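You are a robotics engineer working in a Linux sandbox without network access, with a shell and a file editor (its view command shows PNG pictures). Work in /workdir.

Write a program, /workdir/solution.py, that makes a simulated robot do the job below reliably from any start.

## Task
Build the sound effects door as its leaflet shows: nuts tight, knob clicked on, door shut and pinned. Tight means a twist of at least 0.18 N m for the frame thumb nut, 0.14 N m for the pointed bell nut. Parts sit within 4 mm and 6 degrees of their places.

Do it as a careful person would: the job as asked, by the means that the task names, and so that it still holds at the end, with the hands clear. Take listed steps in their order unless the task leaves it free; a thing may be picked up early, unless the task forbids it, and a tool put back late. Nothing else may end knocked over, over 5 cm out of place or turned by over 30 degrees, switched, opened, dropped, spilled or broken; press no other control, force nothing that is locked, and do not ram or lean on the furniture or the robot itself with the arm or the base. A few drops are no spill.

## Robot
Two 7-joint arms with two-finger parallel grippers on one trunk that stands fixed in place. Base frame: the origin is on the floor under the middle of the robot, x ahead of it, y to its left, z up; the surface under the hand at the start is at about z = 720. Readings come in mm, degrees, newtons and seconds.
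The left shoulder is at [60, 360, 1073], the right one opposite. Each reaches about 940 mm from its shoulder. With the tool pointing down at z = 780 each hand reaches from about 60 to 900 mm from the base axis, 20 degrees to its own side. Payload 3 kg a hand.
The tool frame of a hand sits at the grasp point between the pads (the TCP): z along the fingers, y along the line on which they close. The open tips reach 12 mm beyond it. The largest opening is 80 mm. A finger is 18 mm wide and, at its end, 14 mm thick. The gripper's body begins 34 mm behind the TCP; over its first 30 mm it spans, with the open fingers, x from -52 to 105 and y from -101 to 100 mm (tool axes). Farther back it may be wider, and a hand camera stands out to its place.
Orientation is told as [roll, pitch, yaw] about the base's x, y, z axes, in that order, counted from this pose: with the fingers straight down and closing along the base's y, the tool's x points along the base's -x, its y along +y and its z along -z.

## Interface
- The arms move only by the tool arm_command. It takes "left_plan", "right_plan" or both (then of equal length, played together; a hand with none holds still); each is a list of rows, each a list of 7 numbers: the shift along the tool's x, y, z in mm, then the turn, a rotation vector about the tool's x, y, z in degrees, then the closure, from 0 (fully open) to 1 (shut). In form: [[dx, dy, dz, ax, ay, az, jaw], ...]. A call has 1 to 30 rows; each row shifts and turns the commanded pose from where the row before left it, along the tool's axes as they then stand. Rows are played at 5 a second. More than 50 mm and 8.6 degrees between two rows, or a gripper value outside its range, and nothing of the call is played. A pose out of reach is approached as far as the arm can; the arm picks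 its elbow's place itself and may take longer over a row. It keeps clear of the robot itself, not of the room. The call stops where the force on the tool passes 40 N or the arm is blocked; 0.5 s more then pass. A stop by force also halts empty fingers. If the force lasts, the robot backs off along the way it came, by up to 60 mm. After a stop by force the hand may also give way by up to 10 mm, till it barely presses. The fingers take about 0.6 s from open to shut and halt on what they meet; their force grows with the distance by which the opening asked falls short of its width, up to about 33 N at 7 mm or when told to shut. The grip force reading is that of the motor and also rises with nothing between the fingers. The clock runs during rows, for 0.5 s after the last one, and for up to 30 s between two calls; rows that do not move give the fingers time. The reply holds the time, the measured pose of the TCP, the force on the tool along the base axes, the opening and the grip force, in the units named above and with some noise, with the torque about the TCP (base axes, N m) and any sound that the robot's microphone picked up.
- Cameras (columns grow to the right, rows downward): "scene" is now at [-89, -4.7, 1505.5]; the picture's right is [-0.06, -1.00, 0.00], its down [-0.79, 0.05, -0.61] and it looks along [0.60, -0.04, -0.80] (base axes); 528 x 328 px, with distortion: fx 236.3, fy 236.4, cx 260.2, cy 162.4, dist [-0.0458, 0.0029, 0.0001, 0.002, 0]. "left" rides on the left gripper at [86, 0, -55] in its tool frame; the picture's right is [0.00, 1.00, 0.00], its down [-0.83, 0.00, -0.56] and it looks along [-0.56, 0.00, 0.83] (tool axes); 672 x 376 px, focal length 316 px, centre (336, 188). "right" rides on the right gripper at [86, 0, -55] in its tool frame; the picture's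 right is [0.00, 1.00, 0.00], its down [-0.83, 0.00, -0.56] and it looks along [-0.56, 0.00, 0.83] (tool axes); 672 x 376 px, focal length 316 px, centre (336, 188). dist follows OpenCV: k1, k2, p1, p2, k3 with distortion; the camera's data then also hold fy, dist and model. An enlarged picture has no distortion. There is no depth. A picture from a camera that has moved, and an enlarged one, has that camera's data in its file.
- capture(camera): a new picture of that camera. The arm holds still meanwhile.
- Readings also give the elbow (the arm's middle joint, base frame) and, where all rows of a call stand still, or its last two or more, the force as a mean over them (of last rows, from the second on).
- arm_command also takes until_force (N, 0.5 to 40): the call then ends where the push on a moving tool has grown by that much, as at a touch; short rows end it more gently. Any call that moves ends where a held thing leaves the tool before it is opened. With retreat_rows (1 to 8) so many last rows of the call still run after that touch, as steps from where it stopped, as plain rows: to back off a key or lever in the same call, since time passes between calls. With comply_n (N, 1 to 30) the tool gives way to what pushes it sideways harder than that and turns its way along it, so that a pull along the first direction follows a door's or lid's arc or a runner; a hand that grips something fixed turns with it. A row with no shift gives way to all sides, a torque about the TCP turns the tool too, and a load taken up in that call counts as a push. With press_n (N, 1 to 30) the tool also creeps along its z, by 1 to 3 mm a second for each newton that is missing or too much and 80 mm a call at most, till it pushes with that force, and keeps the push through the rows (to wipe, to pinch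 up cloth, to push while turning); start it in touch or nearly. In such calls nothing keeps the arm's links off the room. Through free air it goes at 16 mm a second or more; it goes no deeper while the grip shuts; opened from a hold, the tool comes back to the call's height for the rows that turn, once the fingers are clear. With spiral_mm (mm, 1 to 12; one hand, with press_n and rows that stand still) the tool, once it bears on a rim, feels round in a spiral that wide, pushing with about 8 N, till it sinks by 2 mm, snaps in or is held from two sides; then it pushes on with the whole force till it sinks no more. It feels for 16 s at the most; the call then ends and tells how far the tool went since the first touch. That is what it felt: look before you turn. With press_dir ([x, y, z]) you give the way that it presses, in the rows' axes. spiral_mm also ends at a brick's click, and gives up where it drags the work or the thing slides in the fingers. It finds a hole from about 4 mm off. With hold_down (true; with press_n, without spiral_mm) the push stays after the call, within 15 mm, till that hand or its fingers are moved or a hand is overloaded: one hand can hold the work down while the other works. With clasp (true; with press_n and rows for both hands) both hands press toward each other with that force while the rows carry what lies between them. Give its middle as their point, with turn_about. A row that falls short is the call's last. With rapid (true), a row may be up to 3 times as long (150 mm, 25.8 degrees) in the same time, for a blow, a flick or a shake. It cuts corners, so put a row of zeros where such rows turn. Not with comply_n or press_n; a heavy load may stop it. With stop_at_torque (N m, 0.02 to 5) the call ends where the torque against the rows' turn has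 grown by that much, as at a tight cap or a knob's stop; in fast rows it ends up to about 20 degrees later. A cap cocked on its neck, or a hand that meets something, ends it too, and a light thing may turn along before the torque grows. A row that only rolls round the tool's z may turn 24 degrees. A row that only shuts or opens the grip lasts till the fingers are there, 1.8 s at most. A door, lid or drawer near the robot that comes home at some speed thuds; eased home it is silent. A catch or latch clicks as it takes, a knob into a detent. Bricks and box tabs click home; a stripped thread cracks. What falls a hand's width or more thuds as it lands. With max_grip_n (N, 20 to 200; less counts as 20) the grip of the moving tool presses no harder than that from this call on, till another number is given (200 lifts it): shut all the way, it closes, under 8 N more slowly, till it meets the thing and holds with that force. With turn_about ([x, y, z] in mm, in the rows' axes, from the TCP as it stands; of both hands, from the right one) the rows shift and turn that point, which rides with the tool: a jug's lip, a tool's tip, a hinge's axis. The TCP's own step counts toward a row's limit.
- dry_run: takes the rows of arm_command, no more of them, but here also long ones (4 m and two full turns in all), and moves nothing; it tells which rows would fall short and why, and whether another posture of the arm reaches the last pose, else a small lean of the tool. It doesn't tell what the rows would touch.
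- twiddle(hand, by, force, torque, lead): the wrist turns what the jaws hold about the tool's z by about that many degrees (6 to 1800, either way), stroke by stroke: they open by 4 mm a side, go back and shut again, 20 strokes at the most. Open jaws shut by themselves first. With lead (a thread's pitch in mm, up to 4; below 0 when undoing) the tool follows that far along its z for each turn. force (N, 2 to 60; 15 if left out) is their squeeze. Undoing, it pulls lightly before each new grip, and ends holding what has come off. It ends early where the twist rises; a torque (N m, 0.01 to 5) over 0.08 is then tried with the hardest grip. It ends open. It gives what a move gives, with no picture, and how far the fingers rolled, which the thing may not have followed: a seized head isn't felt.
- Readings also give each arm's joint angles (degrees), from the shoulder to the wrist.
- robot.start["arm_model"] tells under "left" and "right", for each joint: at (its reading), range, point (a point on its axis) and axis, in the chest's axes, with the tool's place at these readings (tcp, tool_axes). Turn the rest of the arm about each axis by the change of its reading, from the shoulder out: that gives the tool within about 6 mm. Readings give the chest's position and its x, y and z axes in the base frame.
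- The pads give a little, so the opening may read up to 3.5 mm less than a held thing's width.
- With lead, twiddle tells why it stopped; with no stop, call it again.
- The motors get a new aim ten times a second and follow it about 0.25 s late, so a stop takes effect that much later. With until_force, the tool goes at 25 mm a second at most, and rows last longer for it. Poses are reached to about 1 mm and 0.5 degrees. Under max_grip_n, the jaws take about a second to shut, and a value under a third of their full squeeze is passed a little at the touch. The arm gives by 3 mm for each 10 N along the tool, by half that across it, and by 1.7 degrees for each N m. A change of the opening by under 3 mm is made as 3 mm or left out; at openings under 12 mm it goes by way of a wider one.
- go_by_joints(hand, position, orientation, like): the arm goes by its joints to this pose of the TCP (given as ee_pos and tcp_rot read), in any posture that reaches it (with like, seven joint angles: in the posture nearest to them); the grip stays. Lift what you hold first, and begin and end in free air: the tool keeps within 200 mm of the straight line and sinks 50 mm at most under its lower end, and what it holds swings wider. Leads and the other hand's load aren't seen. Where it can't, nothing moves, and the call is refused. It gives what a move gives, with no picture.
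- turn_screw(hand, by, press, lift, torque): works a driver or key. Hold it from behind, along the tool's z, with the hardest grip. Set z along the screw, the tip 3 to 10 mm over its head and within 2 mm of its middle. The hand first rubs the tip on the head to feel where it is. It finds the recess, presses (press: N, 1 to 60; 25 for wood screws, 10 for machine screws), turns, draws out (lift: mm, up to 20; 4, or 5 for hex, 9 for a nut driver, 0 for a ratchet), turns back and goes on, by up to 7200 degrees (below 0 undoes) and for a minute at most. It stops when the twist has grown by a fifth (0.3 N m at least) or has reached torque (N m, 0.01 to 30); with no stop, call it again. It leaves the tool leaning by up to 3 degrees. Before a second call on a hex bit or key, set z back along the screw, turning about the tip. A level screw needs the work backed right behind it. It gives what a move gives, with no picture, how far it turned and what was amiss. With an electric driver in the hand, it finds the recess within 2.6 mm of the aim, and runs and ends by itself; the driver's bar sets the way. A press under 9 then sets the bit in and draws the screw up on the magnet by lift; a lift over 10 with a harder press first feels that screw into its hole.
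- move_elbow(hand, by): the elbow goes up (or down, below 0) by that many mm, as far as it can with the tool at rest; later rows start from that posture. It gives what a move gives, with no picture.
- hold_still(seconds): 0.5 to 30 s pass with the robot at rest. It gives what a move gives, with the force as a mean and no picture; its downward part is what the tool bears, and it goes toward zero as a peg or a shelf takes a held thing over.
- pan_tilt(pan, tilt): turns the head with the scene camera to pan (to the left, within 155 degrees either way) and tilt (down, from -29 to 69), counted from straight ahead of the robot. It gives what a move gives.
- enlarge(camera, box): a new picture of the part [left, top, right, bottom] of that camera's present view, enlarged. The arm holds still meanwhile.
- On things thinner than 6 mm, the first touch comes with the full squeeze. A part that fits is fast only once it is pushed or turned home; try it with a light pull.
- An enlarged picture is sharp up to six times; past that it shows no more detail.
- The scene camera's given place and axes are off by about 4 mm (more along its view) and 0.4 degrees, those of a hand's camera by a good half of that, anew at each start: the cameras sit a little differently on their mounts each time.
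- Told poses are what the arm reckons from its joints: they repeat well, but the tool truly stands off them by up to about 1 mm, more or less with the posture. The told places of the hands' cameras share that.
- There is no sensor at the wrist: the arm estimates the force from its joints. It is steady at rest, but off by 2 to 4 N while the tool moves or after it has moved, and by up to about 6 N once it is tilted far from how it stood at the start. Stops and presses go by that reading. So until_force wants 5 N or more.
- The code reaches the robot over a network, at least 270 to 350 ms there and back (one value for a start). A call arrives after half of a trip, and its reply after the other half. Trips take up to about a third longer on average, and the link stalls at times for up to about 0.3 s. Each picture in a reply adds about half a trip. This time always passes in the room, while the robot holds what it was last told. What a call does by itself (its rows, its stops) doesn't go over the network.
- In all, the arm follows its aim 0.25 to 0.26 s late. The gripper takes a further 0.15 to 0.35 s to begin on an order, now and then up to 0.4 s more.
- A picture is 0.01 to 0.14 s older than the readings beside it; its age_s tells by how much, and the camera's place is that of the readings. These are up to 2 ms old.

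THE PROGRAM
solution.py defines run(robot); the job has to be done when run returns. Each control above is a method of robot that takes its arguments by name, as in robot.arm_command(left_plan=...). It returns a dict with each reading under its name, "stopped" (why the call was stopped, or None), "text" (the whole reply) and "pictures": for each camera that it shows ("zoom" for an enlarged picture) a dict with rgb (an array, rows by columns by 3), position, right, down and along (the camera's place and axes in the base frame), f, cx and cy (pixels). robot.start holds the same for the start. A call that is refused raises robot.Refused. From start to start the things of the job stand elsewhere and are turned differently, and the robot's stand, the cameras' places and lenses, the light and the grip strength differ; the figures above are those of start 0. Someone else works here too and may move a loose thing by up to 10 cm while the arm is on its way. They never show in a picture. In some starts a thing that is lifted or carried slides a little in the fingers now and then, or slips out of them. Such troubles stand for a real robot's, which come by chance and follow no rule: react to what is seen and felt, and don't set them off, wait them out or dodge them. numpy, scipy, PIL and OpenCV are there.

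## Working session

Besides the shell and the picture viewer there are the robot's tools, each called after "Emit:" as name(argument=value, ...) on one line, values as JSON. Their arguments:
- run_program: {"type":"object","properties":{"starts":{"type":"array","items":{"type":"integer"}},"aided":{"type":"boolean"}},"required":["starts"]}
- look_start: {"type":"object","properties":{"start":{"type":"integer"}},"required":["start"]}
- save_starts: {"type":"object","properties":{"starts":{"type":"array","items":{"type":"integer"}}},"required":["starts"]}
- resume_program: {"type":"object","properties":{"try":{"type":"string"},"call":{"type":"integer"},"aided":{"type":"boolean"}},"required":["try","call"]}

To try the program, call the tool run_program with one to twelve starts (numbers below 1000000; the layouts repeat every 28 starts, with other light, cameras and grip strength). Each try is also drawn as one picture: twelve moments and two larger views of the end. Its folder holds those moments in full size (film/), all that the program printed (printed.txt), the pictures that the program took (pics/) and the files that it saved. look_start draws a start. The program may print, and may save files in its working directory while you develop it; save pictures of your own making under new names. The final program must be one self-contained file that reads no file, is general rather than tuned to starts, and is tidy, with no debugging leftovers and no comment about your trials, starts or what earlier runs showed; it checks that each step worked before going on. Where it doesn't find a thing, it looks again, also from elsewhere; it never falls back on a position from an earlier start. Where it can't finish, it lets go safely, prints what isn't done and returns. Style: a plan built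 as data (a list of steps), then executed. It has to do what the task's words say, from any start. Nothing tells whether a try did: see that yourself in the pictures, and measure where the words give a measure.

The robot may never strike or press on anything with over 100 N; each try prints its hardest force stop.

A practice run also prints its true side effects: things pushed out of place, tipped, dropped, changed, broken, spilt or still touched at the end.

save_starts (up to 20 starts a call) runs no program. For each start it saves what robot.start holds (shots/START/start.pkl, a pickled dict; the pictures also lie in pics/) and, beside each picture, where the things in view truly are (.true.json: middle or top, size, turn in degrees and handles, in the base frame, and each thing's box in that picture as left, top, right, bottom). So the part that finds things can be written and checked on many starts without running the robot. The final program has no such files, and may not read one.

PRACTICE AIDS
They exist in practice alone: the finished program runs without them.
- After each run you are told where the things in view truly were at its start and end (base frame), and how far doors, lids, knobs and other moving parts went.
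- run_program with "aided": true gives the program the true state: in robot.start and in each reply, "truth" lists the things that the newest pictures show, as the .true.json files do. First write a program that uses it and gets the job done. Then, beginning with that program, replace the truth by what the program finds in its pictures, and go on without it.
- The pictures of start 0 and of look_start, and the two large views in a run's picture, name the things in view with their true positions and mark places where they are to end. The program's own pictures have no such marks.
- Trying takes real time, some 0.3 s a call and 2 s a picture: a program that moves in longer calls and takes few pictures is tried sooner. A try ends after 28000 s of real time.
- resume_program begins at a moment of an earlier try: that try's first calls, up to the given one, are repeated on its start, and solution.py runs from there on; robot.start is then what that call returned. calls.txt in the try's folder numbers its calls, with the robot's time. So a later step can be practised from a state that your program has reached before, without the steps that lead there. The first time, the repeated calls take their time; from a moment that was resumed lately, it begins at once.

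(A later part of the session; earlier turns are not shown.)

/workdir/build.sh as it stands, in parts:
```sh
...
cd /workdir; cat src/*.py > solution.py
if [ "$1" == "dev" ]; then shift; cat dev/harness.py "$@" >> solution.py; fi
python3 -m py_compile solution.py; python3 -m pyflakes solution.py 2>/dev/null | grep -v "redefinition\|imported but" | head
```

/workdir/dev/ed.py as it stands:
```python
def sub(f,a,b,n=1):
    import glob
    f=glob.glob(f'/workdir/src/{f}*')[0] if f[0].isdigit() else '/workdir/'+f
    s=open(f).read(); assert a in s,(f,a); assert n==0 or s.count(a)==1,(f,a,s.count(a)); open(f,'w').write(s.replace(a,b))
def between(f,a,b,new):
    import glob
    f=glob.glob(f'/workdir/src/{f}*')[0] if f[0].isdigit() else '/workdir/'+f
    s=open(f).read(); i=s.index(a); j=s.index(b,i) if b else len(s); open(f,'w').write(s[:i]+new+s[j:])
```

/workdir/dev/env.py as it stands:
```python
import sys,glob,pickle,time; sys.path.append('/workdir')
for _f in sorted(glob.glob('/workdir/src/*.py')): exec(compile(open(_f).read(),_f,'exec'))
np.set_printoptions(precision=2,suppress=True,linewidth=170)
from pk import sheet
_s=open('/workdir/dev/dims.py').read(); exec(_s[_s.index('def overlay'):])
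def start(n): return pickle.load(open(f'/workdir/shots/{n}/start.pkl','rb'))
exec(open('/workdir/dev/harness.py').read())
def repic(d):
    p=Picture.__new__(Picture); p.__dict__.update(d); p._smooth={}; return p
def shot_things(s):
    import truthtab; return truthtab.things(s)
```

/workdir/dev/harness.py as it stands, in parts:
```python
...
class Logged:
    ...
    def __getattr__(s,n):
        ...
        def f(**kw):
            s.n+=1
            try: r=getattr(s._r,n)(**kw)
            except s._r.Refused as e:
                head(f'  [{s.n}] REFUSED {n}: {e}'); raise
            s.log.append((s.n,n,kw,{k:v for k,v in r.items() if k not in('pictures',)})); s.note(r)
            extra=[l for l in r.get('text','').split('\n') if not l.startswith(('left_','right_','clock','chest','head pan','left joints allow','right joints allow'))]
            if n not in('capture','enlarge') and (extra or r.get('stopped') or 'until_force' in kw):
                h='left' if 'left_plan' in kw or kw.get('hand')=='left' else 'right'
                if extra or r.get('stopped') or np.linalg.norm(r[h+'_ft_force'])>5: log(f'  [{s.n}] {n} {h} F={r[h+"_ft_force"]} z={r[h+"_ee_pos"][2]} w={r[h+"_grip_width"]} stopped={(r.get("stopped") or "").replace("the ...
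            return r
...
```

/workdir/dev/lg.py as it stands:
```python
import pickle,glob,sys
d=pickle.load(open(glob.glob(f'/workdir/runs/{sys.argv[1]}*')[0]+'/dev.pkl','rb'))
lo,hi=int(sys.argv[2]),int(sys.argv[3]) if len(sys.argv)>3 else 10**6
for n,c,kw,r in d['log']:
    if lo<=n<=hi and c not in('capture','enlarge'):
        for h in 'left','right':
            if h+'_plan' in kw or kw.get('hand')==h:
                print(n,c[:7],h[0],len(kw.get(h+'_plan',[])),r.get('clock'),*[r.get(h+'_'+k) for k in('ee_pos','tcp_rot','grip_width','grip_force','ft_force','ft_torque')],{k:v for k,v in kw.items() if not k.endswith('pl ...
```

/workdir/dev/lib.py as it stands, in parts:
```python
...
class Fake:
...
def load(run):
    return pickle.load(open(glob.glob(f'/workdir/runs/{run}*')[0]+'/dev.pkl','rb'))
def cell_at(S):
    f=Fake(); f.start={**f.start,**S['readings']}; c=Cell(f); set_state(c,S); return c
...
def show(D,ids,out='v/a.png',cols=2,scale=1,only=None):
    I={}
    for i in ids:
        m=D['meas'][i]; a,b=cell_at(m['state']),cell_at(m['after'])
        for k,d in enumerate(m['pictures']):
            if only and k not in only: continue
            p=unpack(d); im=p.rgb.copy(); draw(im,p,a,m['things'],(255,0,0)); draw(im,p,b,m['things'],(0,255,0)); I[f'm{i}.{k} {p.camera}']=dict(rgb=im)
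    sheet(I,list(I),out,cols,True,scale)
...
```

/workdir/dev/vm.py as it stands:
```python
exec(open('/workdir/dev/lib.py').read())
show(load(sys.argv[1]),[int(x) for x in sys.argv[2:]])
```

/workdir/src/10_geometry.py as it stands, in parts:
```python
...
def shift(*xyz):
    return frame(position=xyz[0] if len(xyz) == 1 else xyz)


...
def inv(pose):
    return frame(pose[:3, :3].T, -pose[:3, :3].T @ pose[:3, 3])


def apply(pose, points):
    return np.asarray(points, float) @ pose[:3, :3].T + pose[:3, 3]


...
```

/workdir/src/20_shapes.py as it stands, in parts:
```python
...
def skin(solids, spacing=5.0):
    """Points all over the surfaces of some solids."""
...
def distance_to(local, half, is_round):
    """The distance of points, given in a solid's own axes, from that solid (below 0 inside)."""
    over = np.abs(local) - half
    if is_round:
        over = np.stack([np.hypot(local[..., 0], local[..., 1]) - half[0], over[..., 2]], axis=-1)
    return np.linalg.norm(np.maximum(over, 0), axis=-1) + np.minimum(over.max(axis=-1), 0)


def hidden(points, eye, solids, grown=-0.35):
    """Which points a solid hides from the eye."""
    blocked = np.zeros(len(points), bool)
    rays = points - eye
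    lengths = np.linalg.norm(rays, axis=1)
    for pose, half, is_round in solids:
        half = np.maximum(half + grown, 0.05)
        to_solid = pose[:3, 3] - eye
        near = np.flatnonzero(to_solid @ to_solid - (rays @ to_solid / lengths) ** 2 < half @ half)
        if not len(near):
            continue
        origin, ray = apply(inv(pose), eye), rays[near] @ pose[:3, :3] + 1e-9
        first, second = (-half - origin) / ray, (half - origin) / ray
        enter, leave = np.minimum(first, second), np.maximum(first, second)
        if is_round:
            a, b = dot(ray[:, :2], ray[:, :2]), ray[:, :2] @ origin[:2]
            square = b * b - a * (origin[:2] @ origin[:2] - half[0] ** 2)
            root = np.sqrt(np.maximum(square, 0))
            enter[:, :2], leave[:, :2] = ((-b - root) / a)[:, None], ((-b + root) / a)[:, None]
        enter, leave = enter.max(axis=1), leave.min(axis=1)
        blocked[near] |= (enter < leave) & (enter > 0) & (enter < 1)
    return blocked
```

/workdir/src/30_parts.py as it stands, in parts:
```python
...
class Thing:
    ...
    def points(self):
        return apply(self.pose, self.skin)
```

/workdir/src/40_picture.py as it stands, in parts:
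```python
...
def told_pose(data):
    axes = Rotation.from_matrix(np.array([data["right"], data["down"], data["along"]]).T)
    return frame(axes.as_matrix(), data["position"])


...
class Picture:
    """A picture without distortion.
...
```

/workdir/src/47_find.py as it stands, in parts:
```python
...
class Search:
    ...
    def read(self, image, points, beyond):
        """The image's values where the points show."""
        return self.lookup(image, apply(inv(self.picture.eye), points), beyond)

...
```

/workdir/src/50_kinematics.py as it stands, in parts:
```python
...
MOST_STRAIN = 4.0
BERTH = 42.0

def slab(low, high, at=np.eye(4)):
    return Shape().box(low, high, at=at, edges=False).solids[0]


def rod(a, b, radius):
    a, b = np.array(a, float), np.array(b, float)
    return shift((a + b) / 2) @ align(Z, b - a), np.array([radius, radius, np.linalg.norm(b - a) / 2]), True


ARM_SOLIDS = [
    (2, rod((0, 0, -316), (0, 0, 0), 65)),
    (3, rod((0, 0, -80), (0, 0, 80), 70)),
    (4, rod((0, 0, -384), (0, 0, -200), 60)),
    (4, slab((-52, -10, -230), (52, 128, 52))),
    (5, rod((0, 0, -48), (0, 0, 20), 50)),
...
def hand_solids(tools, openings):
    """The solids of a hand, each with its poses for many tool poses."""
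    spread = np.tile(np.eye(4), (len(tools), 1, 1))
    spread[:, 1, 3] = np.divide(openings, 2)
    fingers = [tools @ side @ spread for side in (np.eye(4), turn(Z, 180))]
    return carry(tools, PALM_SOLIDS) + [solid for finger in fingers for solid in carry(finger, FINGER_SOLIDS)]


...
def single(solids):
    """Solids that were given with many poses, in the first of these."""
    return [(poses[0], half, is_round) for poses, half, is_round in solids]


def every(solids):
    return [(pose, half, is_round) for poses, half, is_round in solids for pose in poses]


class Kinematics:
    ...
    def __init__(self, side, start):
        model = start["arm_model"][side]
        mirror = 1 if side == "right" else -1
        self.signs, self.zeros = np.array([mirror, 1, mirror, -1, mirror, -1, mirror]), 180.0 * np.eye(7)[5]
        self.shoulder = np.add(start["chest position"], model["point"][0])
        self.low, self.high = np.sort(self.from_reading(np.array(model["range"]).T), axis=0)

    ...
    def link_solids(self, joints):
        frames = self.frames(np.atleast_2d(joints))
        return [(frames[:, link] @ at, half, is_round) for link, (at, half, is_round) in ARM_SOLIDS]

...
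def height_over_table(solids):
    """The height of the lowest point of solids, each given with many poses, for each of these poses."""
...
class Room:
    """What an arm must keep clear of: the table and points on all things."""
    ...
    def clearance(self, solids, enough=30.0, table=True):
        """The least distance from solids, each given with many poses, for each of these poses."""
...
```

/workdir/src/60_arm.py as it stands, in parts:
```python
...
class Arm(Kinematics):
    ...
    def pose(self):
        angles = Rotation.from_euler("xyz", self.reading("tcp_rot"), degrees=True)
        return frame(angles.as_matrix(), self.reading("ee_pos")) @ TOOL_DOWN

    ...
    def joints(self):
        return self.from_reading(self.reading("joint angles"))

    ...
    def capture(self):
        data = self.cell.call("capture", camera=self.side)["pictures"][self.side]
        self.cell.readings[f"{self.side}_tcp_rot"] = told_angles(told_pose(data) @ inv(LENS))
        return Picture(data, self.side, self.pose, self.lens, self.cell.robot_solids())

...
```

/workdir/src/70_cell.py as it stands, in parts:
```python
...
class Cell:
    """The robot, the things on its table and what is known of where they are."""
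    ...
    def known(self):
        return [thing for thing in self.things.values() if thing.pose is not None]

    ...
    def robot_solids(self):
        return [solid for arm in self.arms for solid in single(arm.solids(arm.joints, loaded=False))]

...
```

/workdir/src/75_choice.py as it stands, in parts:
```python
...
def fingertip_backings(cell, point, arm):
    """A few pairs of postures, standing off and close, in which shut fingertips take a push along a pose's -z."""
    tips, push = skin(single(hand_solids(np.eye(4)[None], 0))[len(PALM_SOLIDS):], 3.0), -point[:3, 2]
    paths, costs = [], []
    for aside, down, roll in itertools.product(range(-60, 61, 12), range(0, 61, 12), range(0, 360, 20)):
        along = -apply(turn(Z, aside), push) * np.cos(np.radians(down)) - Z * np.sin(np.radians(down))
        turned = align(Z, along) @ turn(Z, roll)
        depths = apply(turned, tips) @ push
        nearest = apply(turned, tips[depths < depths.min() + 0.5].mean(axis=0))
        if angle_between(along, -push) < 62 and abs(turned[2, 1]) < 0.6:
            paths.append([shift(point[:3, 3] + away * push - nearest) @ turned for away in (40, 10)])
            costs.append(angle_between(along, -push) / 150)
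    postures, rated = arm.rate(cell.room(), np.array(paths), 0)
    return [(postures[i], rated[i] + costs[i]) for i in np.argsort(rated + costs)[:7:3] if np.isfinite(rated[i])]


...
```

```bash
cd /workdir; python3 - <<'E'
exec(open('/workdir/dev/ed.py').read())
sub('dev/harness.py',"'left joints allow',","'stops so far','left joints allow',")
E
cat > /tmp/q.py <<'E'
exec(open('/workdir/dev/lib.py').read())
def state_before(D,n):
    ms=[m['after'] for m in D['meas'] if m['state']['n']<=n]; return ms[-1]
for run,calls in (('026_start1',(61,62,80,81,100,101,121,122)),('026_start6',range(428,468))):
    D=load(run)
    for n,cn,kw,r in D['log']:
        if n in calls and cn=='arm_command' and 'left_plan' in kw and r['left_ee_pos'][2]<830:
            c=cell_at(state_before(D,n)); c.readings.update(r); a=c.arms[0]; L=a.link_solids(a.joints)
            best=min((Room(t.points()).clearance([s],80,False)[0],k,t.name) for t in c.known() for k,s in enumerate(L))
            print(n,a.joints.round(),a.pose[:3,3],'clear %.0f solid %d %s'%best,'table %.0f'%height_over_table(L)[0],'clutter %.0f'%Room(c.table.clutter).clearance(L,80,False)[0],[l[-60:] for l in r['text'].split('\n') if 'forearm' in l or 'block' in l][:1])
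E
python3 /tmp/q.py
```

```text
61 [ -8.  77.  19. -58.  25. 174. 125.] [917.5 379.2 761.5] clear 53 solid 3 plinth table 87 clutter 80 []
62 [ -5.  82.  16. -48.  24. 170. 129.] [929.7 386.  749.7] clear 39 solid 3 hinge post table 71 clutter 80 ['the left forearm leant on something, up to 27 N']
80 [ -5.  77.  14. -55.  34. 172. 122.] [922.1 381.7 761.1] clear 56 solid 3 hinge post table 90 clutter 80 []
81 [ -2.  86.  10. -39.  31. 166. 128.] [940.1 386.7 752.9] clear 34 solid 3 hinge post table 73 clutter 80 ['the left forearm leant on something, up to 32 N']
100 [-10.  80.  29. -54.  46. 179.  97.] [920.4 380.9 760.1] clear 58 solid 5 plinth table 94 clutter 80 ['the left forearm leant on something, up to 6 N']
101 [-10.  80.  28. -54.  46. 179.  97.] [921.4 382.1 760.7] clear 60 solid 5 plinth table 95 clutter 80 ['the left forearm leant on something, up to 15 N']
121 [ -9.  76.  20. -60.  24. 175. 126.] [916.3 379.7 762.5] clear 52 solid 3 plinth table 86 clutter 80 []
122 [ -6.  81.  17. -50.  23. 171. 129.] [932.8 387.2 763.3] clear 47 solid 3 hinge post table 81 clutter 80 ['the left forearm leant on something, up to 36 N']
430 [ -8.  68.  -1. -54.   1. 123. -12.] [835.8 250.4 774.2] clear 70 solid 5 lintel table 186 clutter 80 ['the left forearm leant on something, up to 40 N']
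431 [ -7.  69.  -1. -51.   1. 123. -11.] [846.8 258.6 780.9] clear 80 solid 0 bell nut table 193 clutter 80 ['the left forearm leant on something, up to 47 N']
444 [ -7.  63.  -3. -59.   3. 121. -13.] [827.2 246.5 807.5] clear 70 solid 5 lintel table 223 clutter 80 []
447 [ -7.  67.  -2. -56.   2. 124. -14.] [835.7 249.8 776.9] clear 70 solid 5 lintel table 190 clutter 80 ['the left forearm leant on something, up to 45 N']
460 [ -6.  63.  -3. -58.   3. 121. -14.] [829.7 247.3 810.1] clear 72 solid 5 lintel table 226 clutter 80 []
463 [ -6.  68.  -3. -55.   3. 124. -14.] [835.4 249.5 774.1] clear 70 solid 5 lintel table 185 clutter 80 ['the left forearm leant on something, up to 39 N']
464 [ -6.  68.  -3. -55.   3. 124. -14.] [836.9 250.6 774.8] clear 72 solid 5 lintel table 187 clutter 80 ['the left forearm leant on something, up to 47 N']
```

```bash
cd /workdir; ls runs/026_start6/film runs/026_start6 | head -30; ls runs/026_start6/pics | sed -n '1,400p' | grep -v json | awk -F_ '$1>415 && $1<470' | tr '\n' ' '
```

```text
runs/026_start6:
calls.txt
dev.pkl
film
film.png
log.txt
pics
printed.txt
solution.py

runs/026_start6/film:
00_0s.png
01_64s.png
02_100s.png
03_166s.png
04_243s.png
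05_341s.png
06_428s.png
07_598s.png
08_877s.png
09_1158s.png
10_1355s.png
11_1566s.png
417_left.png 418_right.png 421_left.png 422_zoom.png 423_right.png 424_zoom.png 437_left.png 438_zoom.png 439_right.png 441_left.png 442_zoom.png 447_left.png 449_zoom.png 452_left.png 453_right.png 456_left.png 457_zoom.png 458_right.png 
```

View /workdir/runs/026_start6/film.png

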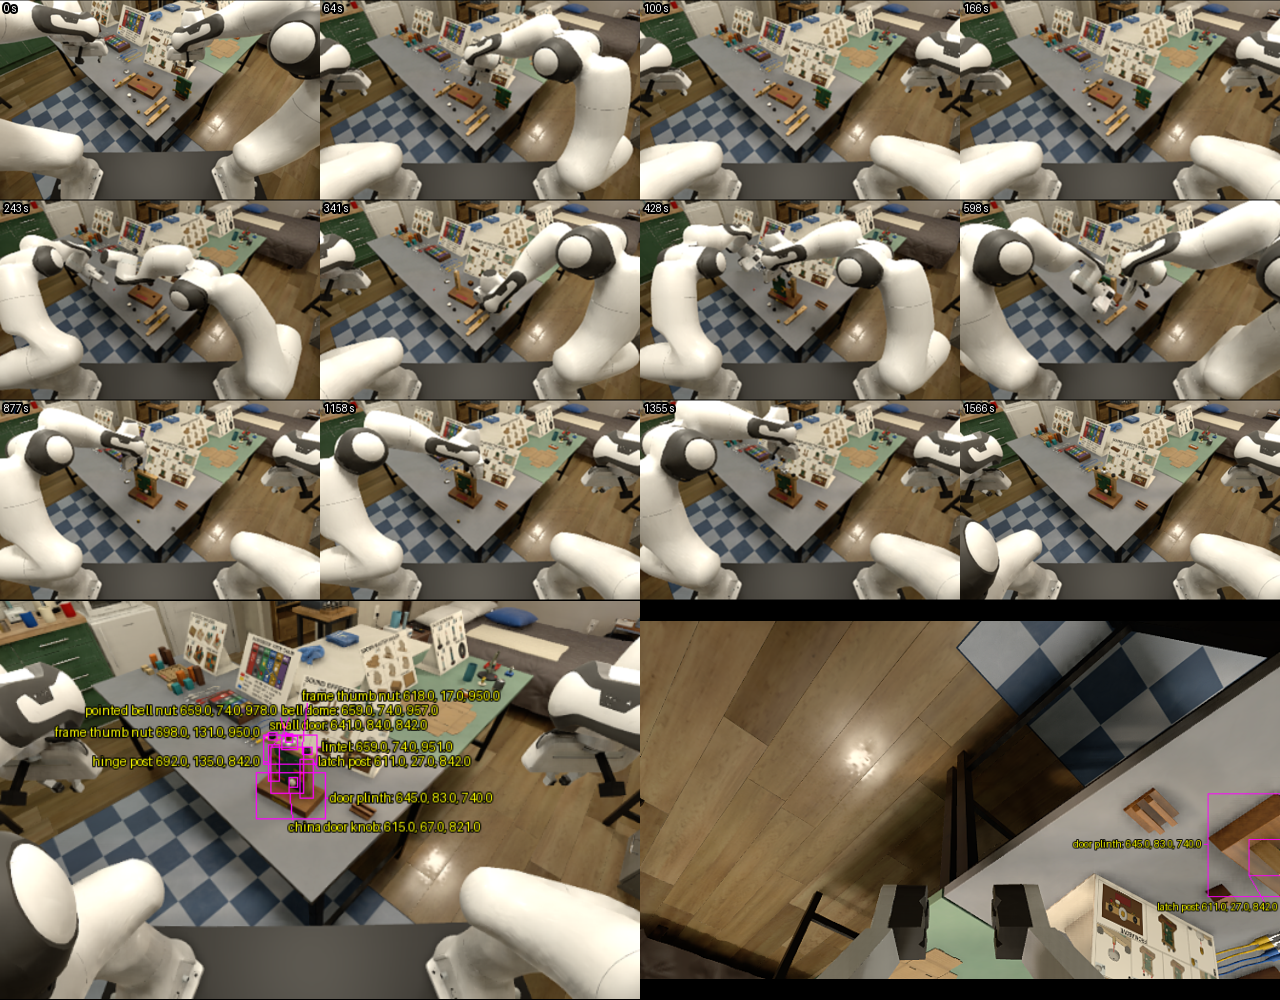

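```bash
cd /workdir; sed -i 's/^def state_before/ARM_SOLIDS[3]=(4, slab((-52, -128, -230), (52, 10, 52)))\ndef state_before/' /tmp/q.py; python3 /tmp/q.py | cut -c1-170; cat > /tmp/r.py <<'E'
exec(open('/workdir/dev/lib.py').read())
I={}
for n in (0,):
    s=start(n); c=Cell(Fake()); d=s['pictures']['scene']; im=cv2.resize(d['rgb'],None,fx=2.5,fy=2.5,interpolation=cv2.INTER_CUBIC)
    eye=told_pose(d)
    for a in c.arms:
        for k,sol in enumerate(single(a.link_solids(a.joints))):
            if k!=3: continue
            P=apply(inv(eye),skin([sol],14)); u=cv2.projectPoints(P,np.zeros(3),np.zeros(3),np.array([[d['f'],0,d['cx']],[0,d['f'],d['cy']],[0,0,1]]),np.array(d['dist']))[0][:,0]*2.5
            for x,y in u.astype(int):
                if 0<=x<im.shape[1] and 0<=y<im.shape[0]: cv2.circle(im,(int(x),int(y)),1,(255,0,0),-1)
    cv2.imwrite('v/a.png',im[:420,:,::-1])
E
python3 /tmp/r.py
```

```text
61 [ -8.  77.  19. -58.  25. 174. 125.] [917.5 379.2 761.5] clear -12 solid 3 plinth table 19 clutter 80 []
62 [ -5.  82.  16. -48.  24. 170. 129.] [929.7 386.  749.7] clear -18 solid 3 plinth table 6 clutter 80 ['the left forearm leant on something, up to 27 N']
80 [ -5.  77.  14. -55.  34. 172. 122.] [922.1 381.7 761.1] clear -11 solid 3 plinth table 20 clutter 80 []
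81 [ -2.  86.  10. -39.  31. 166. 128.] [940.1 386.7 752.9] clear -19 solid 3 plinth table 6 clutter 80 ['the left forearm leant on something, up to 32 N']
100 [-10.  80.  29. -54.  46. 179.  97.] [920.4 380.9 760.1] clear -12 solid 3 plinth table 18 clutter 80 ['the left forearm leant on something, up to 6 N']
101 [-10.  80.  28. -54.  46. 179.  97.] [921.4 382.1 760.7] clear -12 solid 3 plinth table 18 clutter 80 ['the left forearm leant on something, up to 15 N']
121 [ -9.  76.  20. -60.  24. 175. 126.] [916.3 379.7 762.5] clear -11 solid 3 plinth table 18 clutter 80 []
122 [ -6.  81.  17. -50.  23. 171. 129.] [932.8 387.2 763.3] clear -12 solid 3 plinth table 17 clutter 80 ['the left forearm leant on something, up to 36 N']
430 [ -8.  68.  -1. -54.   1. 123. -12.] [835.8 250.4 774.2] clear -14 solid 3 lintel table 187 clutter 80 ['the left forearm leant on something, up to 40 N']
431 [ -7.  69.  -1. -51.   1. 123. -11.] [846.8 258.6 780.9] clear -6 solid 3 lintel table 193 clutter 80 ['the left forearm leant on something, up to 47 N']
444 [ -7.  63.  -3. -59.   3. 121. -13.] [827.2 246.5 807.5] clear 3 solid 3 first nut table 223 clutter 80 []
447 [ -7.  67.  -2. -56.   2. 124. -14.] [835.7 249.8 776.9] clear -13 solid 3 lintel table 190 clutter 80 ['the left forearm leant on something, up to 45 N']
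460 [ -6.  63.  -3. -58.   3. 121. -14.] [829.7 247.3 810.1] clear 7 solid 3 first nut table 226 clutter 80 []
463 [ -6.  68.  -3. -55.   3. 124. -14.] [835.4 249.5 774.1] clear -14 solid 3 lintel table 186 clutter 80 ['the left forearm leant on something, up to 39 N']
464 [ -6.  68.  -3. -55.   3. 124. -14.] [836.9 250.6 774.8] clear -13 solid 3 lintel table 188 clutter 80 ['the left forearm leant on something, up to 47 N']
```

View /workdir/v/a.png

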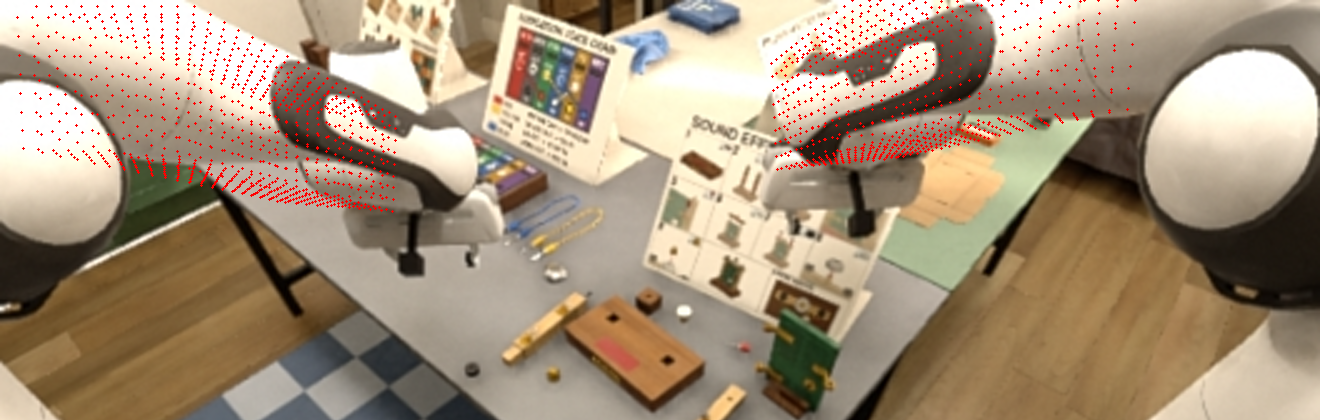

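```bash
cd /workdir; cat > /tmp/e.py <<'E'
exec(open('/workdir/dev/ed.py').read())
between('50','ARM_SOLIDS = [','PALM_SOLIDS','''def arm_solids(mirror):
    """The solids of the right arm, or of its mirror image, each with the link that carries it."""
    return [
        (2, rod((0, 0, -316), (0, 0, 0), 65)),
        (3, rod((0, 0, -80), (0, 0, 80), 70)),
        (4, rod((0, 0, -384), (0, 0, -200), 60)),
        (4, slab((-52, -69, -230), (52, 69, 52), shift(0, 59 * mirror, 0))),
        (5, rod((0, 0, -48 * mirror), (0, 0, 20 * mirror), 50)),
        (5, slab((0, -48, -42), (88, 50, 42))),
        (6, rod((0, 0, -85), (0, 0, 30), 46)),
    ]


''')
sub('50','''        self.shoulder = np.add(''','''        self.links = arm_solids(mirror)
        self.shoulder = np.add(''')
sub('50','in ARM_SOLIDS]','in self.links]')
sub('60','''        return Picture(data, self.side, self.pose, self.lens, self.cell.robot_solids())''','''        eye = (self.pose @ self.lens)[:3, 3]
        blockers = [solid for solid in self.cell.robot_solids() if distance_to(apply(inv(solid[0]), eye), *solid[1:]) > 20]
        return Picture(data, self.side, self.pose, self.lens, blockers)''')
sub('20','grown=-0.35','grown=-0.45')
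E
python3 /tmp/e.py; cat > /tmp/q.py <<'E'
exec(open('/workdir/dev/lib.py').read())
c=Cell(Fake()); out=[]
for f in sorted(glob.glob('/workdir/runs/*/dev.pkl')):
    try: D=pickle.load(open(f,'rb'))
    except Exception as e: continue
    last=None
    for e in D.get('log',[]):
        n,cn,kw,r=e
        if cn not in('arm_command',) or 'left_ee_pos' not in r: continue
        c.readings.update(r); a,b=c.arms
        short=[k for k in r if 'reach' in k]+[l for l in r['text'].split('\n') if 'robot' in l or 'other arm' in l]
        if np.linalg.norm(a.pose[:3,3]-b.pose[:3,3])>600 and not short: continue
        if last is not None and np.abs(np.r_[a.joints,b.joints]-last).max()<3 and not short: continue
        last=np.r_[a.joints,b.joints]
        d=lambda A,B_:Room(skin(every(A),14)).clearance(B_,100,False)[0]
        La,Lb=a.link_solids(a.joints),b.link_solids(b.joints); Ha,Hb=(hand_solids(x.pose[None],x.opening) for x in(a,b))
        out.append((d(La,Lb),min(d(Ha,Lb),d(Hb,La)),f.split('/')[-2],n,str(short)[:150] if short else ''))
for o in sorted(out)[:8]: print('LL %.0f HL %.0f'%o[:2],*o[2:])
print()
for o in sorted(out,key=lambda o:o[1])[:8]: print('LL %.0f HL %.0f'%o[:2],*o[2:])
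print()
for o in out:
    if o[4]: print('LL %.0f HL %.0f'%o[:2],*o[2:])
E
python3 /tmp/q.py | head -50
```

```text
LL -17 HL 47 014_start13 113 
LL -13 HL 5 026_start1 240 
LL -12 HL 38 019_start13 317 ['right hand out of reach, approached as far as the arm can', 'right hand out of reach, approached as far as the arm can: row 15 (row 15: the arm woul
LL -12 HL 39 019_start13 318 ['right hand out of reach, approached as far as the arm can', 'right hand out of reach, approached as far as the arm can: row 1 (row 1: the arm would 
LL -12 HL 5 026_start1 241 
LL -3 HL 56 026_start1 244 
LL -3 HL 3 026_start1 238 
LL 7 HL 39 026_start5 246 

LL -3 HL 3 026_start1 238 
LL -13 HL 5 026_start1 240 
LL -12 HL 5 026_start1 241 
LL 48 HL 29 017_start13 286 
LL 72 HL 32 025_start4 125 
LL 49 HL 36 026_start6 497 
LL 70 HL 37 017_start13 300 
LL -12 HL 38 019_start13 317 ['right hand out of reach, approached as far as the arm can', 'right hand out of reach, approached as far as the arm can: row 15 (row 15: the arm woul

LL -12 HL 38 019_start13 317 ['right hand out of reach, approached as far as the arm can', 'right hand out of reach, approached as far as the arm can: row 15 (row 15: the arm woul
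LL -12 HL 39 019_start13 318 ['right hand out of reach, approached as far as the arm can', 'right hand out of reach, approached as far as the arm can: row 1 (row 1: the arm would 
```

```bash
cd /workdir; sed -i 's/^BERTH = 42.0/BERTH = 15.0/' src/50*; sed -n '141,280p' runs/026_start1/log.txt | grep -v "stopped= stops so far: .$" | cut -c1-190 | head -70; python3 dev/vm.py 026_start1 10 11
```

```text
== fit hinge post call 225 t=505 cpu=142
  fetch hinge post l90@-17>r70@76>l45@153 2.6
  [228] m21 l1 hinge post 0.95 [0.1 -0.3 -1.2 -0.0 0.3 -0.0] 
  [233] m22 l1 hinge post* 1.00 [-0.3 0.0 -0.4 -0.1 1.8 0.2] 
  [236] m23 l1 hinge post* 0.99 [0.2 0.0 0.0 0.1 -1.1 0.1] 
  [239] m24 r1 hinge post* 0.78 [-1.7 -1.6 -0.6 0.2 -0.5 -0.1] 
  [246] m25 r1 hinge post* 0.77 [-4.3 0.6 2.7 0.9 1.4 0.9] 
  [250] m26 r1 hinge post* 0.87 
  [253] m27 l1 hinge post* 0.63 [1.3 0.2 -2.1 -0.1 -0.5 -0.1] 
  [260] m28 l1 hinge post* 0.96 
  [266] m29 l2 hinge post* 0.81 | plinth 0.96 [-2.1 1.5 0.3 -0.0 -0.0 -0.3] 
  [276] m30 l6 hinge post* 0.91 
  height 0.0
  [284] m31 l4 hinge post 0.91 
  seat error [0.0 0.2 -0.6 -0.1 -0.3 0.0] [620.0, 234.0, 842.0] yaw 47.0 tilt 0
  fetch knob l45 3.9
  [292] m32 l2 knob 1.00 
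  [294] arm_command left F=[-0.1, 0.0, -1.2] z=749.1 w=37.1 stopped=stopped in row 7 (left hand): the arm was blocked; the commanded pose is now the measured one the left forearm leant on so
  [295] arm_command left F=[0.1, -1.1, -0.8] z=802.1 w=37.1 stopped= the left forearm leant on something, up to 5 N stops so far: 4
[295] Trouble with the step 'click the knob on': the left hand has not got the knob.
== recover 295 call 295 t=698 cpu=175
  [307] m33 s1 plinth 0.98 [2.5 -1.5 -0.6 -0.0 0.0 0.2] 
== fit latch post call 307 t=708 cpu=180
  fetch latch post r90@45>l45@153 2.2
  [311] m34 r1 latch post 0.85 [4.8 0.1 -1.4 -0.0 0.3 0.0] 
  [316] m35 r1 latch post* 0.57 [-2.1 -0.1 -4.1 0.6 -4.1 1.2] 
  [317] arm_command right F=[1.3, 0.6, -0.4] z=813.9 w=0.0 stopped=stopped in row 9 (right hand): the held thing left the tool; the commanded pose is now the measured one heard: thud stops s
[317] Trouble with the step 'stand the latch post in its socket': the right arm was stopped: stopped in row 9 (right hand): the held thing left the tool; the commanded pose is now the measur
== recover 317 call 317 t=744 cpu=186
  [330] m36 s1 plinth 0.96 
  [340] f22 scene latch post 0.85/0.65 [400.1 103.7 734.8] [382.0, 98.0, 738.0] yaw 61.0 tilt 90
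  [343] f23 left latch post 0.81/0.67 [395.4 102.9 735.2] [382.0, 98.0, 738.0] yaw 61.0 tilt 90
  fetch latch post r90@45>l45@153 1.5
  [348] m37 r1 latch post 0.58 [0.5 0.4 1.0 -0.0 0.0 0.0] 
[353] Trouble with the step 'stand the latch post in its socket': the right hand has not got the latch post.
== recover 353 call 353 t=808 cpu=198
  [365] m38 s1 plinth 0.98 
  fetch latch post r90@-17>l45@153 1.5
  [369] m39 r1 latch post 0.74 [-1.5 -0.2 -1.8 0.0 0.2 -0.0] 
  [374] m40 r1 latch post* 0.47 UNSEEN
[374] Trouble with the step 'stand the latch post in its socket': the latch post is not seen in the right hand.
== recover 374 call 374 t=843 cpu=201
  [387] m41 s1 plinth 0.98 
  fetch latch post r90@-17>l45@153 1.2
  [389] m42 r1 latch post* 0.38 UNSEEN
[389] Trouble with the step 'stand the latch post in its socket': the latch post is not seen in the right hand.
== recover 389 call 389 t=870 cpu=206
  [401] m43 s1 plinth 0.97 
  fetch latch post r90@-17>l45@153 1.7
```

```bash
cd /workdir; python3 - <<'E'
exec(open('/workdir/dev/lib.py').read())
show(load('026_start1'),[11,34,35,37,40],cols=3,scale=.75)
E
python3 dev/lg.py 026_start1 312 318 | cut -c1-200
```

```text
312 arm_com r 4 734.7 [437.4, 155.3, 761.2] [0.1, 0.3, 132.2] 46.1 0.2 [2.1, -0.2, 1.2] [0.08, 0.15, -0.06] 
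313 arm_com r 7 736.9 [437.3, 155.0, 736.9] [0.0, -0.1, 132.2] 46.1 0.0 [2.0, 0.6, 0.5] [0.06, 0.18, -0.01] {'until_force': 7}
314 arm_com r 2 738.6 [437.2, 155.0, 737.0] [0.0, -0.1, 132.2] 36.7 44.1 [1.7, 0.2, 1.1] [-0.05, 0.05, -0.05] 
315 arm_com r 7 740.8 [436.6, 154.5, 792.4] [0.0, -0.1, 132.2] 36.7 44.4 [1.1, 0.4, -1.1] [0.14, 0.13, -0.12] 
317 arm_com r 30 744.4 [420.5, 132.9, 813.9] [7.6, -6.5, 102.5] 0.0 34.3 [1.3, 0.6, -0.4] [0.0, 0.14, -0.02] 
318 arm_com r 5 746.2 [420.5, 132.9, 814.0] [7.6, -6.5, 102.5] 0.0 33.6 [1.2, 0.6, -0.4] [0.01, 0.13, -0.02] 
```

View /workdir/v/a.png

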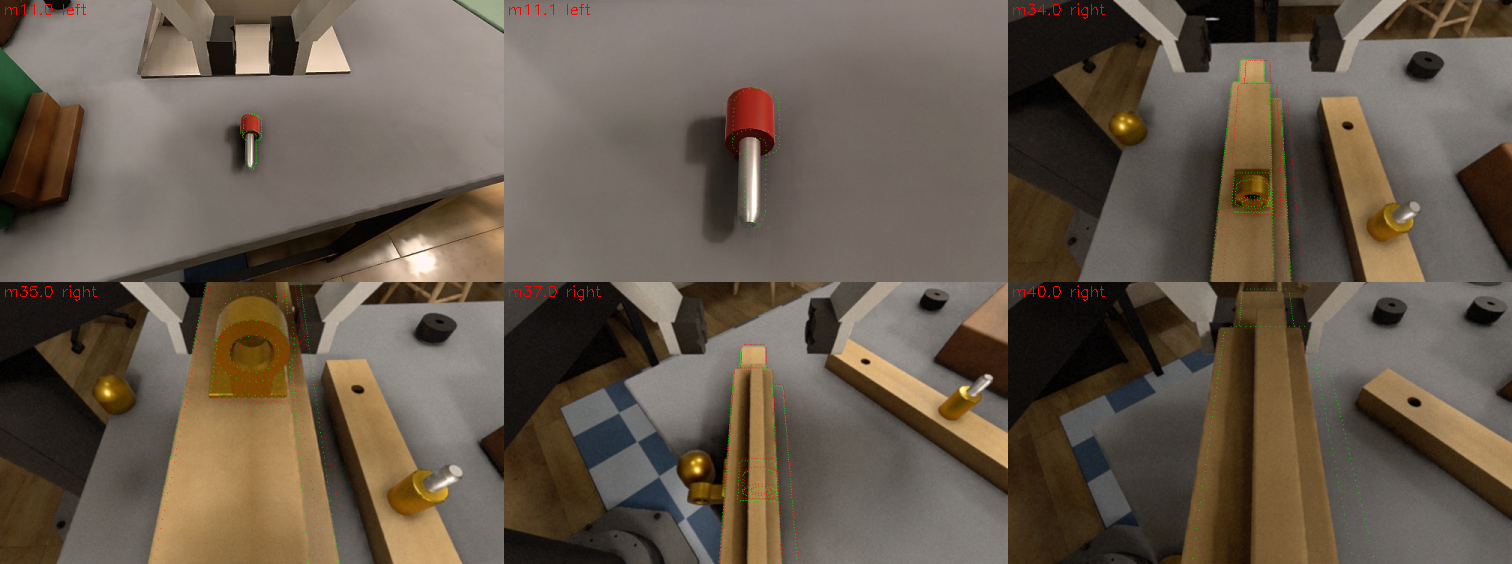

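```bash
cd /workdir; f(){ grep -v "stopped= stops so far: .$" runs/$1/log.txt | grep -B$2 "Trouble" | cut -c1-${3:-150}; }; f 026_start2 5; echo; f 026_start5 5 | tail -8; echo; f 026_start6 4 | head -11
```

```text
  [118] m7 l1 hinge post* 0.74 [1.4 0.4 -2.4 0.3 -0.9 1.2] 
  [122] m8 l2 hinge post* 0.84 
  [133] m9 l6 hinge post* 0.92 
  [135] arm_command left F=[3.8, 1.0, -0.9] z=847.7 w=28.0 stopped=stopped in row 12 (left hand): the force on the tool changed by as much as was aske
  height 15.0
[136] Trouble with the step 'stand the hinge post in its socket': the hinge post does not go in.
--
  seat error [-0.3 -0.2 0.3 -0.0 -0.0 0.6] [733.0, 211.0, 842.0] yaw -138.0 tilt 0
== fit latch post call 175 t=395 cpu=57
  fetch latch post l75@152 0.6
  [179] m14 l1 latch post 0.79 [-3.5 0.7 2.3 0.0 -0.1 -0.0] 
  [184] m15 l1 latch post* 0.44 UNSEEN
[184] Trouble with the step 'stand the latch post in its socket': the latch post is not seen in the left hand.
--
  [272] m26 l2 knob* 0.86 [-1.2 2.0 -0.1 0.6 -0.6 -0.2] 
  [277] m27 l2 knob* 0.91 [-0.5 0.6 0.2 1.7 0.2 -0.5] | plinth 0.94 [6.4 4.0 -1.0 0.0 0.2 -0.1] | door 0.83 [6.3 4.3 -1.1 0.2 -0.1 -0.3] 
  [284] m28 l4 knob* 0.60 [-2.6 0.3 0.8 1.3 -0.9 -0.3] | plinth 0.67 | hinge post 0.66 [0.2 -0.2 -1.7 -0.1 -0.0 -0.1] 
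  [289] arm_command left F=[0.2, 1.2, 1.2] z=822.2 w=25.5 stopped=stopped in row 6 (left hand): the force on the tool changed by as much as was asked;
  height 6.0
[290] Trouble with the step 'click the knob on': the knob does not go onto its spindle.
--
  seat error [0.1 -0.1 -0.1 0.1 -1.1 -90.0] [617.0, 136.0, 858.0] yaw 41.0 tilt 1
== fit lintel call 373 t=802 cpu=95
  fetch lintel l0 0.4
  [376] m38 l1 lintel 0.87 [-0.5 3.0 -0.0 -0.1 -0.0 0.1] 
  [381] m39 l1 lintel* 0.37 UNSEEN
[381] Trouble with the step 'lay the lintel on the posts': the lintel is not seen in the left hand.
--
  height 6.1
  [449] twiddle left F=[0.1, 0.4, 1.4] z=961.6 w=40.2 stopped= fingers rolled: 1080.0 strokes: 7
  [450] twiddle left F=[-0.7, 1.4, -0.1] z=960.0 w=39.2 stopped= fingers rolled: 980.0 strokes: 6
  [451] twiddle left F=[-0.5, 0.3, 1.5] z=959.8 w=39.9 stopped=the twist at the wrist rose to the torque asked for fingers rolled: 111.0 strokes: 4
  [456] m48 l3 first nut 0.41 | hinge post 0.68 | latch post 0.64 | door 0.53 | lintel 0.51 UNSEEN
[456] Trouble with the step 'tighten a thumb nut on the hinge post': the first nut is not seen in its place.
--
  height 5.8
  [497] twiddle left F=[-0.1, 0.5, 1.0] z=962.7 w=39.5 stopped= fingers rolled: 1080.0 strokes: 7
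  [498] twiddle left F=[-0.2, 0.3, 2.1] z=960.8 w=38.5 stopped= fingers rolled: 1000.0 strokes: 7
  [499] twiddle left F=[0.8, -0.8, 1.3] z=960.7 w=38.8 stopped=the twist at the wrist rose to the torque asked for fingers rolled: 87.0 strokes: 4
  [504] m55 l3 second nut 0.40 | hinge post 0.00 | knob 0.49 UNSEEN
[504] Trouble with the step 'tighten a thumb nut on the latch post': the second nut is not seen in its place.

[129] Trouble with the step 'pin the door': the pin is not where it was.
--
  [514] m58 r2 bell nut* 0.85 
  [518] m59 r2 bell nut* 0.88 | latch post 0.70 [0.8 0.1 1.1 -0.3 0.1 0.2] 
  [524] m60 r4 bell nut* 0.91 
  [526] arm_command right F=[-0.6, -0.4, -1.6] z=991.3 w=20.8 stopped=stopped in row 6 (right hand): the force on the tool changed by as much as was a
  height 9.6
[527] Trouble with the step 'tighten the bell nut': the bell nut does not go onto its stud.

lenses [0.7 0.5 1.2 0.1 0.2 -0.0] [0.2 -0.1 -2.0 -0.1 -0.0 0.3] [-0.3 -1.6 4.9 -0.1 -0.2 -0.1] clutter 2401
== fit hinge post call 53 t=125 cpu=41
  fetch hinge post l90@-17>r45@153 1.5
  [56] m0 l1 hinge post 0.44 UNSEEN
[56] Trouble with the step 'stand the hinge post in its socket': the hinge post is not where it was.
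--
  [94] m5 r1 hinge post* 0.62 [-0.2 -0.6 -1.5 0.6 0.1 -0.0] 
  [101] m6 r1 hinge post* 0.92 [-2.8 0.1 -3.4 0.0 -3.0 -0.1] 
  [105] m7 r2 hinge post* 0.65 
  [115] m8 r6 hinge post* 0.43 UNSEEN
[115] Trouble with the step 'stand the hinge post in its socket': the hinge post is not where it should be.
```

```bash
cd /workdir; grep -v "stopped= stops so far: .$" runs/026_start8/log.txt | sed -n '22,75p' | cut -c1-170
```

```text
  [55] f21 right dome 0.94/0.00 [783.3 -458.0 729.5] [783.0, -458.0, 729.0] yaw 151.0 tilt 0
lenses [1.4 1.8 1.3 -0.0 -0.2 0.1] [1.8 2.2 -2.4 0.0 0.0 -0.0] [-1.5 -4.4 -0.5 -0.7 0.3 0.1] clutter 2904
  fetch first nut r25 1.0
  [70] m0 r2 first nut 0.87 [-5.9 5.2 0.2 -0.0 0.0 0.0] 
  [76] m1 r2 first nut* 0.91 
  [77] arm_command right F=[0.3, 3.0, -0.6] z=888.2 w=0.0 stopped=stopped in row 6 (right hand): the held thing left the tool; the commanded pose is now the measured one 
[77] Trouble with the step 'tighten a thumb nut on the hinge post': the right arm was stopped: stopped in row 6 (right hand): the held thing left the tool; the commanded 
== recover 77 call 77 t=169 cpu=43
  [89] m2 s1 plinth 0.97 
  [99] f22 scene first nut 0.53/0.00 [649.5 -502.1 727.9] [826.0, -156.0, 727.0] yaw 148.0 tilt 0 [653.0, -507.0, 732.0] yaw 101.0 tilt 90
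  [102] f23 right first nut 0.57/0.53 [651.0 -512.5 727.6] [826.0, -156.0, 727.0] yaw 148.0 tilt 0 [653.0, -507.0, 732.0] yaw 101.0 tilt 90
  [104] f24 right first nut 0.72/0.71 [655.1 -474.1 727.6] [826.0, -156.0, 727.0] yaw 148.0 tilt 0 [653.0, -507.0, 732.0] yaw 101.0 tilt 90
  [106] f25 right first nut 0.66/0.56 [654.2 -501.8 727.6] [826.0, -156.0, 727.0] yaw 148.0 tilt 0 [653.0, -507.0, 732.0] yaw 101.0 tilt 90
  fetch first nut r14 0.4
  [110] m3 r2 first nut 0.44 UNSEEN
[110] Trouble with the step 'tighten a thumb nut on the hinge post': the first nut is not where it was.
== recover 110 call 110 t=208 cpu=49
  [121] m4 s1 plinth 0.98 
  [131] f26 scene first nut 0.60/0.00 [651.3 -503.1 727.5] [826.0, -156.0, 727.0] yaw 148.0 tilt 0 [653.0, -507.0, 732.0] yaw 101.0 tilt 90
  [134] f27 right first nut 0.54/0.53 [654.9 -508.9 727.7] [826.0, -156.0, 727.0] yaw 148.0 tilt 0 [653.0, -507.0, 732.0] yaw 101.0 tilt 90
  [136] f28 right first nut 0.82/0.78 [658.3 -497.8 727.6] [826.0, -156.0, 727.0] yaw 148.0 tilt 0 [653.0, -507.0, 732.0] yaw 101.0 tilt 90
  [136] f29 scene first nut 0.52/0.37 [656.5 -507.4 727.5] [826.0, -156.0, 727.0] yaw 148.0 tilt 0 [653.0, -507.0, 732.0] yaw 101.0 tilt 90
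  [147] f30 scene first nut 0.32/0.30 [388.4 -79.1 727.7] [826.0, -156.0, 727.0] yaw 148.0 tilt 0 [653.0, -507.0, 732.0] yaw 101.0 tilt 90
  [157] f31 scene first nut 0.70/0.55 [654.3 -501.4 727.4] [826.0, -156.0, 727.0] yaw 148.0 tilt 0 [653.0, -507.0, 732.0] yaw 101.0 tilt 90
  [159] f32 right first nut 0.69/0.26 [651.7 -505.3 727.7] [826.0, -156.0, 727.0] yaw 148.0 tilt 0 [653.0, -507.0, 732.0] yaw 101.0 tilt 90
  [161] f33 right first nut 0.63/0.40 [656.4 -505.3 727.6] [826.0, -156.0, 727.0] yaw 148.0 tilt 0 [653.0, -507.0, 732.0] yaw 101.0 tilt 90
  [163] f34 right first nut 0.64/0.56 [657.2 -498.3 727.7] [826.0, -156.0, 727.0] yaw 148.0 tilt 0 [653.0, -507.0, 732.0] yaw 101.0 tilt 90
  [165] f35 right first nut 0.39/0.38 [411.6 -73.4 727.6] [826.0, -156.0, 727.0] yaw 148.0 tilt 0 [653.0, -507.0, 732.0] yaw 101.0 tilt 90
  [167] f36 right first nut 0.33/0.25 [675.4 -251.2 727.7] [826.0, -156.0, 727.0] yaw 148.0 tilt 0 [653.0, -507.0, 732.0] yaw 101.0 tilt 90
  [169] f37 right first nut 0.12/0.00 [350.9 -864.0 727.9] [826.0, -156.0, 727.0] yaw 148.0 tilt 0 [653.0, -507.0, 732.0] yaw 101.0 tilt 90
  [171] f38 right first nut 0.52/0.44 [258.8 -341.2 727.6] [826.0, -156.0, 727.0] yaw 148.0 tilt 0 [653.0, -507.0, 732.0] yaw 101.0 tilt 90
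  [173] f39 right first nut 0.00/0.00 False [826.0, -156.0, 727.0] yaw 148.0 tilt 0 [653.0, -507.0, 732.0] yaw 101.0 tilt 90
  [177] f40 right first nut 0.64/0.00 [1144.8 -735.5 727.8] [826.0, -156.0, 727.0] yaw 148.0 tilt 0 [653.0, -507.0, 732.0] yaw 101.0 tilt 90
  [179] f41 right first nut 0.67/0.50 [259.5 -261.4 727.8] [826.0, -156.0, 727.0] yaw 148.0 tilt 0 [653.0, -507.0, 732.0] yaw 101.0 tilt 90
  [182] f42 right first nut 0.00/0.00 False [826.0, -156.0, 727.0] yaw 148.0 tilt 0 [653.0, -507.0, 732.0] yaw 101.0 tilt 90
  [184] f43 right first nut 0.41/0.00 [256.9 -679.8 727.6] [826.0, -156.0, 727.0] yaw 148.0 tilt 0 [653.0, -507.0, 732.0] yaw 101.0 tilt 90
  [188] f44 right first nut 0.45/0.37 [1391.3 -591.0 727.7] [826.0, -156.0, 727.0] yaw 148.0 tilt 0 [653.0, -507.0, 732.0] yaw 101.0 tilt 90
  [190] f45 right first nut 0.44/0.42 [1039.5 -439.0 727.7] [826.0, -156.0, 727.0] yaw 148.0 tilt 0 [653.0, -507.0, 732.0] yaw 101.0 tilt 90
[190] Trouble with the step 'tighten a thumb nut on the hinge post': the first nut is not found.
== recover 190 call 190 t=349 cpu=63
  [201] m5 s1 plinth 0.96 
  [211] f46 scene first nut 0.61/0.00 [656.1 -507.4 727.6] [826.0, -156.0, 727.0] yaw 148.0 tilt 0 [653.0, -507.0, 732.0] yaw 101.0 tilt 90
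  [213] f47 right first nut 0.59/0.56 [654.6 -507.5 727.5] [826.0, -156.0, 727.0] yaw 148.0 tilt 0 [653.0, -507.0, 732.0] yaw 101.0 tilt 90
  [215] f48 right first nut 0.67/0.63 [655.1 -506.5 727.6] [826.0, -156.0, 727.0] yaw 148.0 tilt 0 [653.0, -507.0, 732.0] yaw 101.0 tilt 90
  [215] f49 scene first nut 0.57/0.50 [650.1 -502.8 727.7] [826.0, -156.0, 727.0] yaw 148.0 tilt 0 [653.0, -507.0, 732.0] yaw 101.0 tilt 90
  [226] f50 scene first nut 0.33/0.30 [388.0 -79.5 727.6] [826.0, -156.0, 727.0] yaw 148.0 tilt 0 [653.0, -507.0, 732.0] yaw 101.0 tilt 90
  [236] f51 scene first nut 0.61/0.32 [658.6 -504.6 727.6] [826.0, -156.0, 727.0] yaw 148.0 tilt 0 [653.0, -507.0, 732.0] yaw 101.0 tilt 90
  [238] f52 right first nut 0.46/0.30 [657.2 -472.9 727.6] [826.0, -156.0, 727.0] yaw 148.0 tilt 0 [653.0, -507.0, 732.0] yaw 101.0 tilt 90
  [240] f53 right first nut 0.71/0.55 [656.9 -506.3 727.6] [826.0, -156.0, 727.0] yaw 148.0 tilt 0 [653.0, -507.0, 732.0] yaw 101.0 tilt 90
  [242] f54 right first nut 0.67/0.64 [653.9 -492.0 727.8] [826.0, -156.0, 727.0] yaw 148.0 tilt 0 [653.0, -507.0, 732.0] yaw 101.0 tilt 90
  [244] f55 right first nut 0.53/0.00 [653.6 -499.5 727.5] [826.0, -156.0, 727.0] yaw 148.0 tilt 0 [653.0, -507.0, 732.0] yaw 101.0 tilt 90
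  [246] f56 right first nut 0.71/0.62 [656.3 -472.7 727.5] [826.0, -156.0, 727.0] yaw 148.0 tilt 0 [653.0, -507.0, 732.0] yaw 101.0 tilt 90
  [248] f57 right first nut 0.66/0.57 [655.7 -506.9 727.7] [826.0, -156.0, 727.0] yaw 148.0 tilt 0 [653.0, -507.0, 732.0] yaw 101.0 tilt 90
  fetch first nut r14 0.6
```

```bash
cd /workdir; python3 - <<'E'
exec(open('/workdir/dev/lib.py').read())
show(load('026_start2'),[15,39,28,48],cols=3,scale=.75)
E
```

```text
(no output)
```

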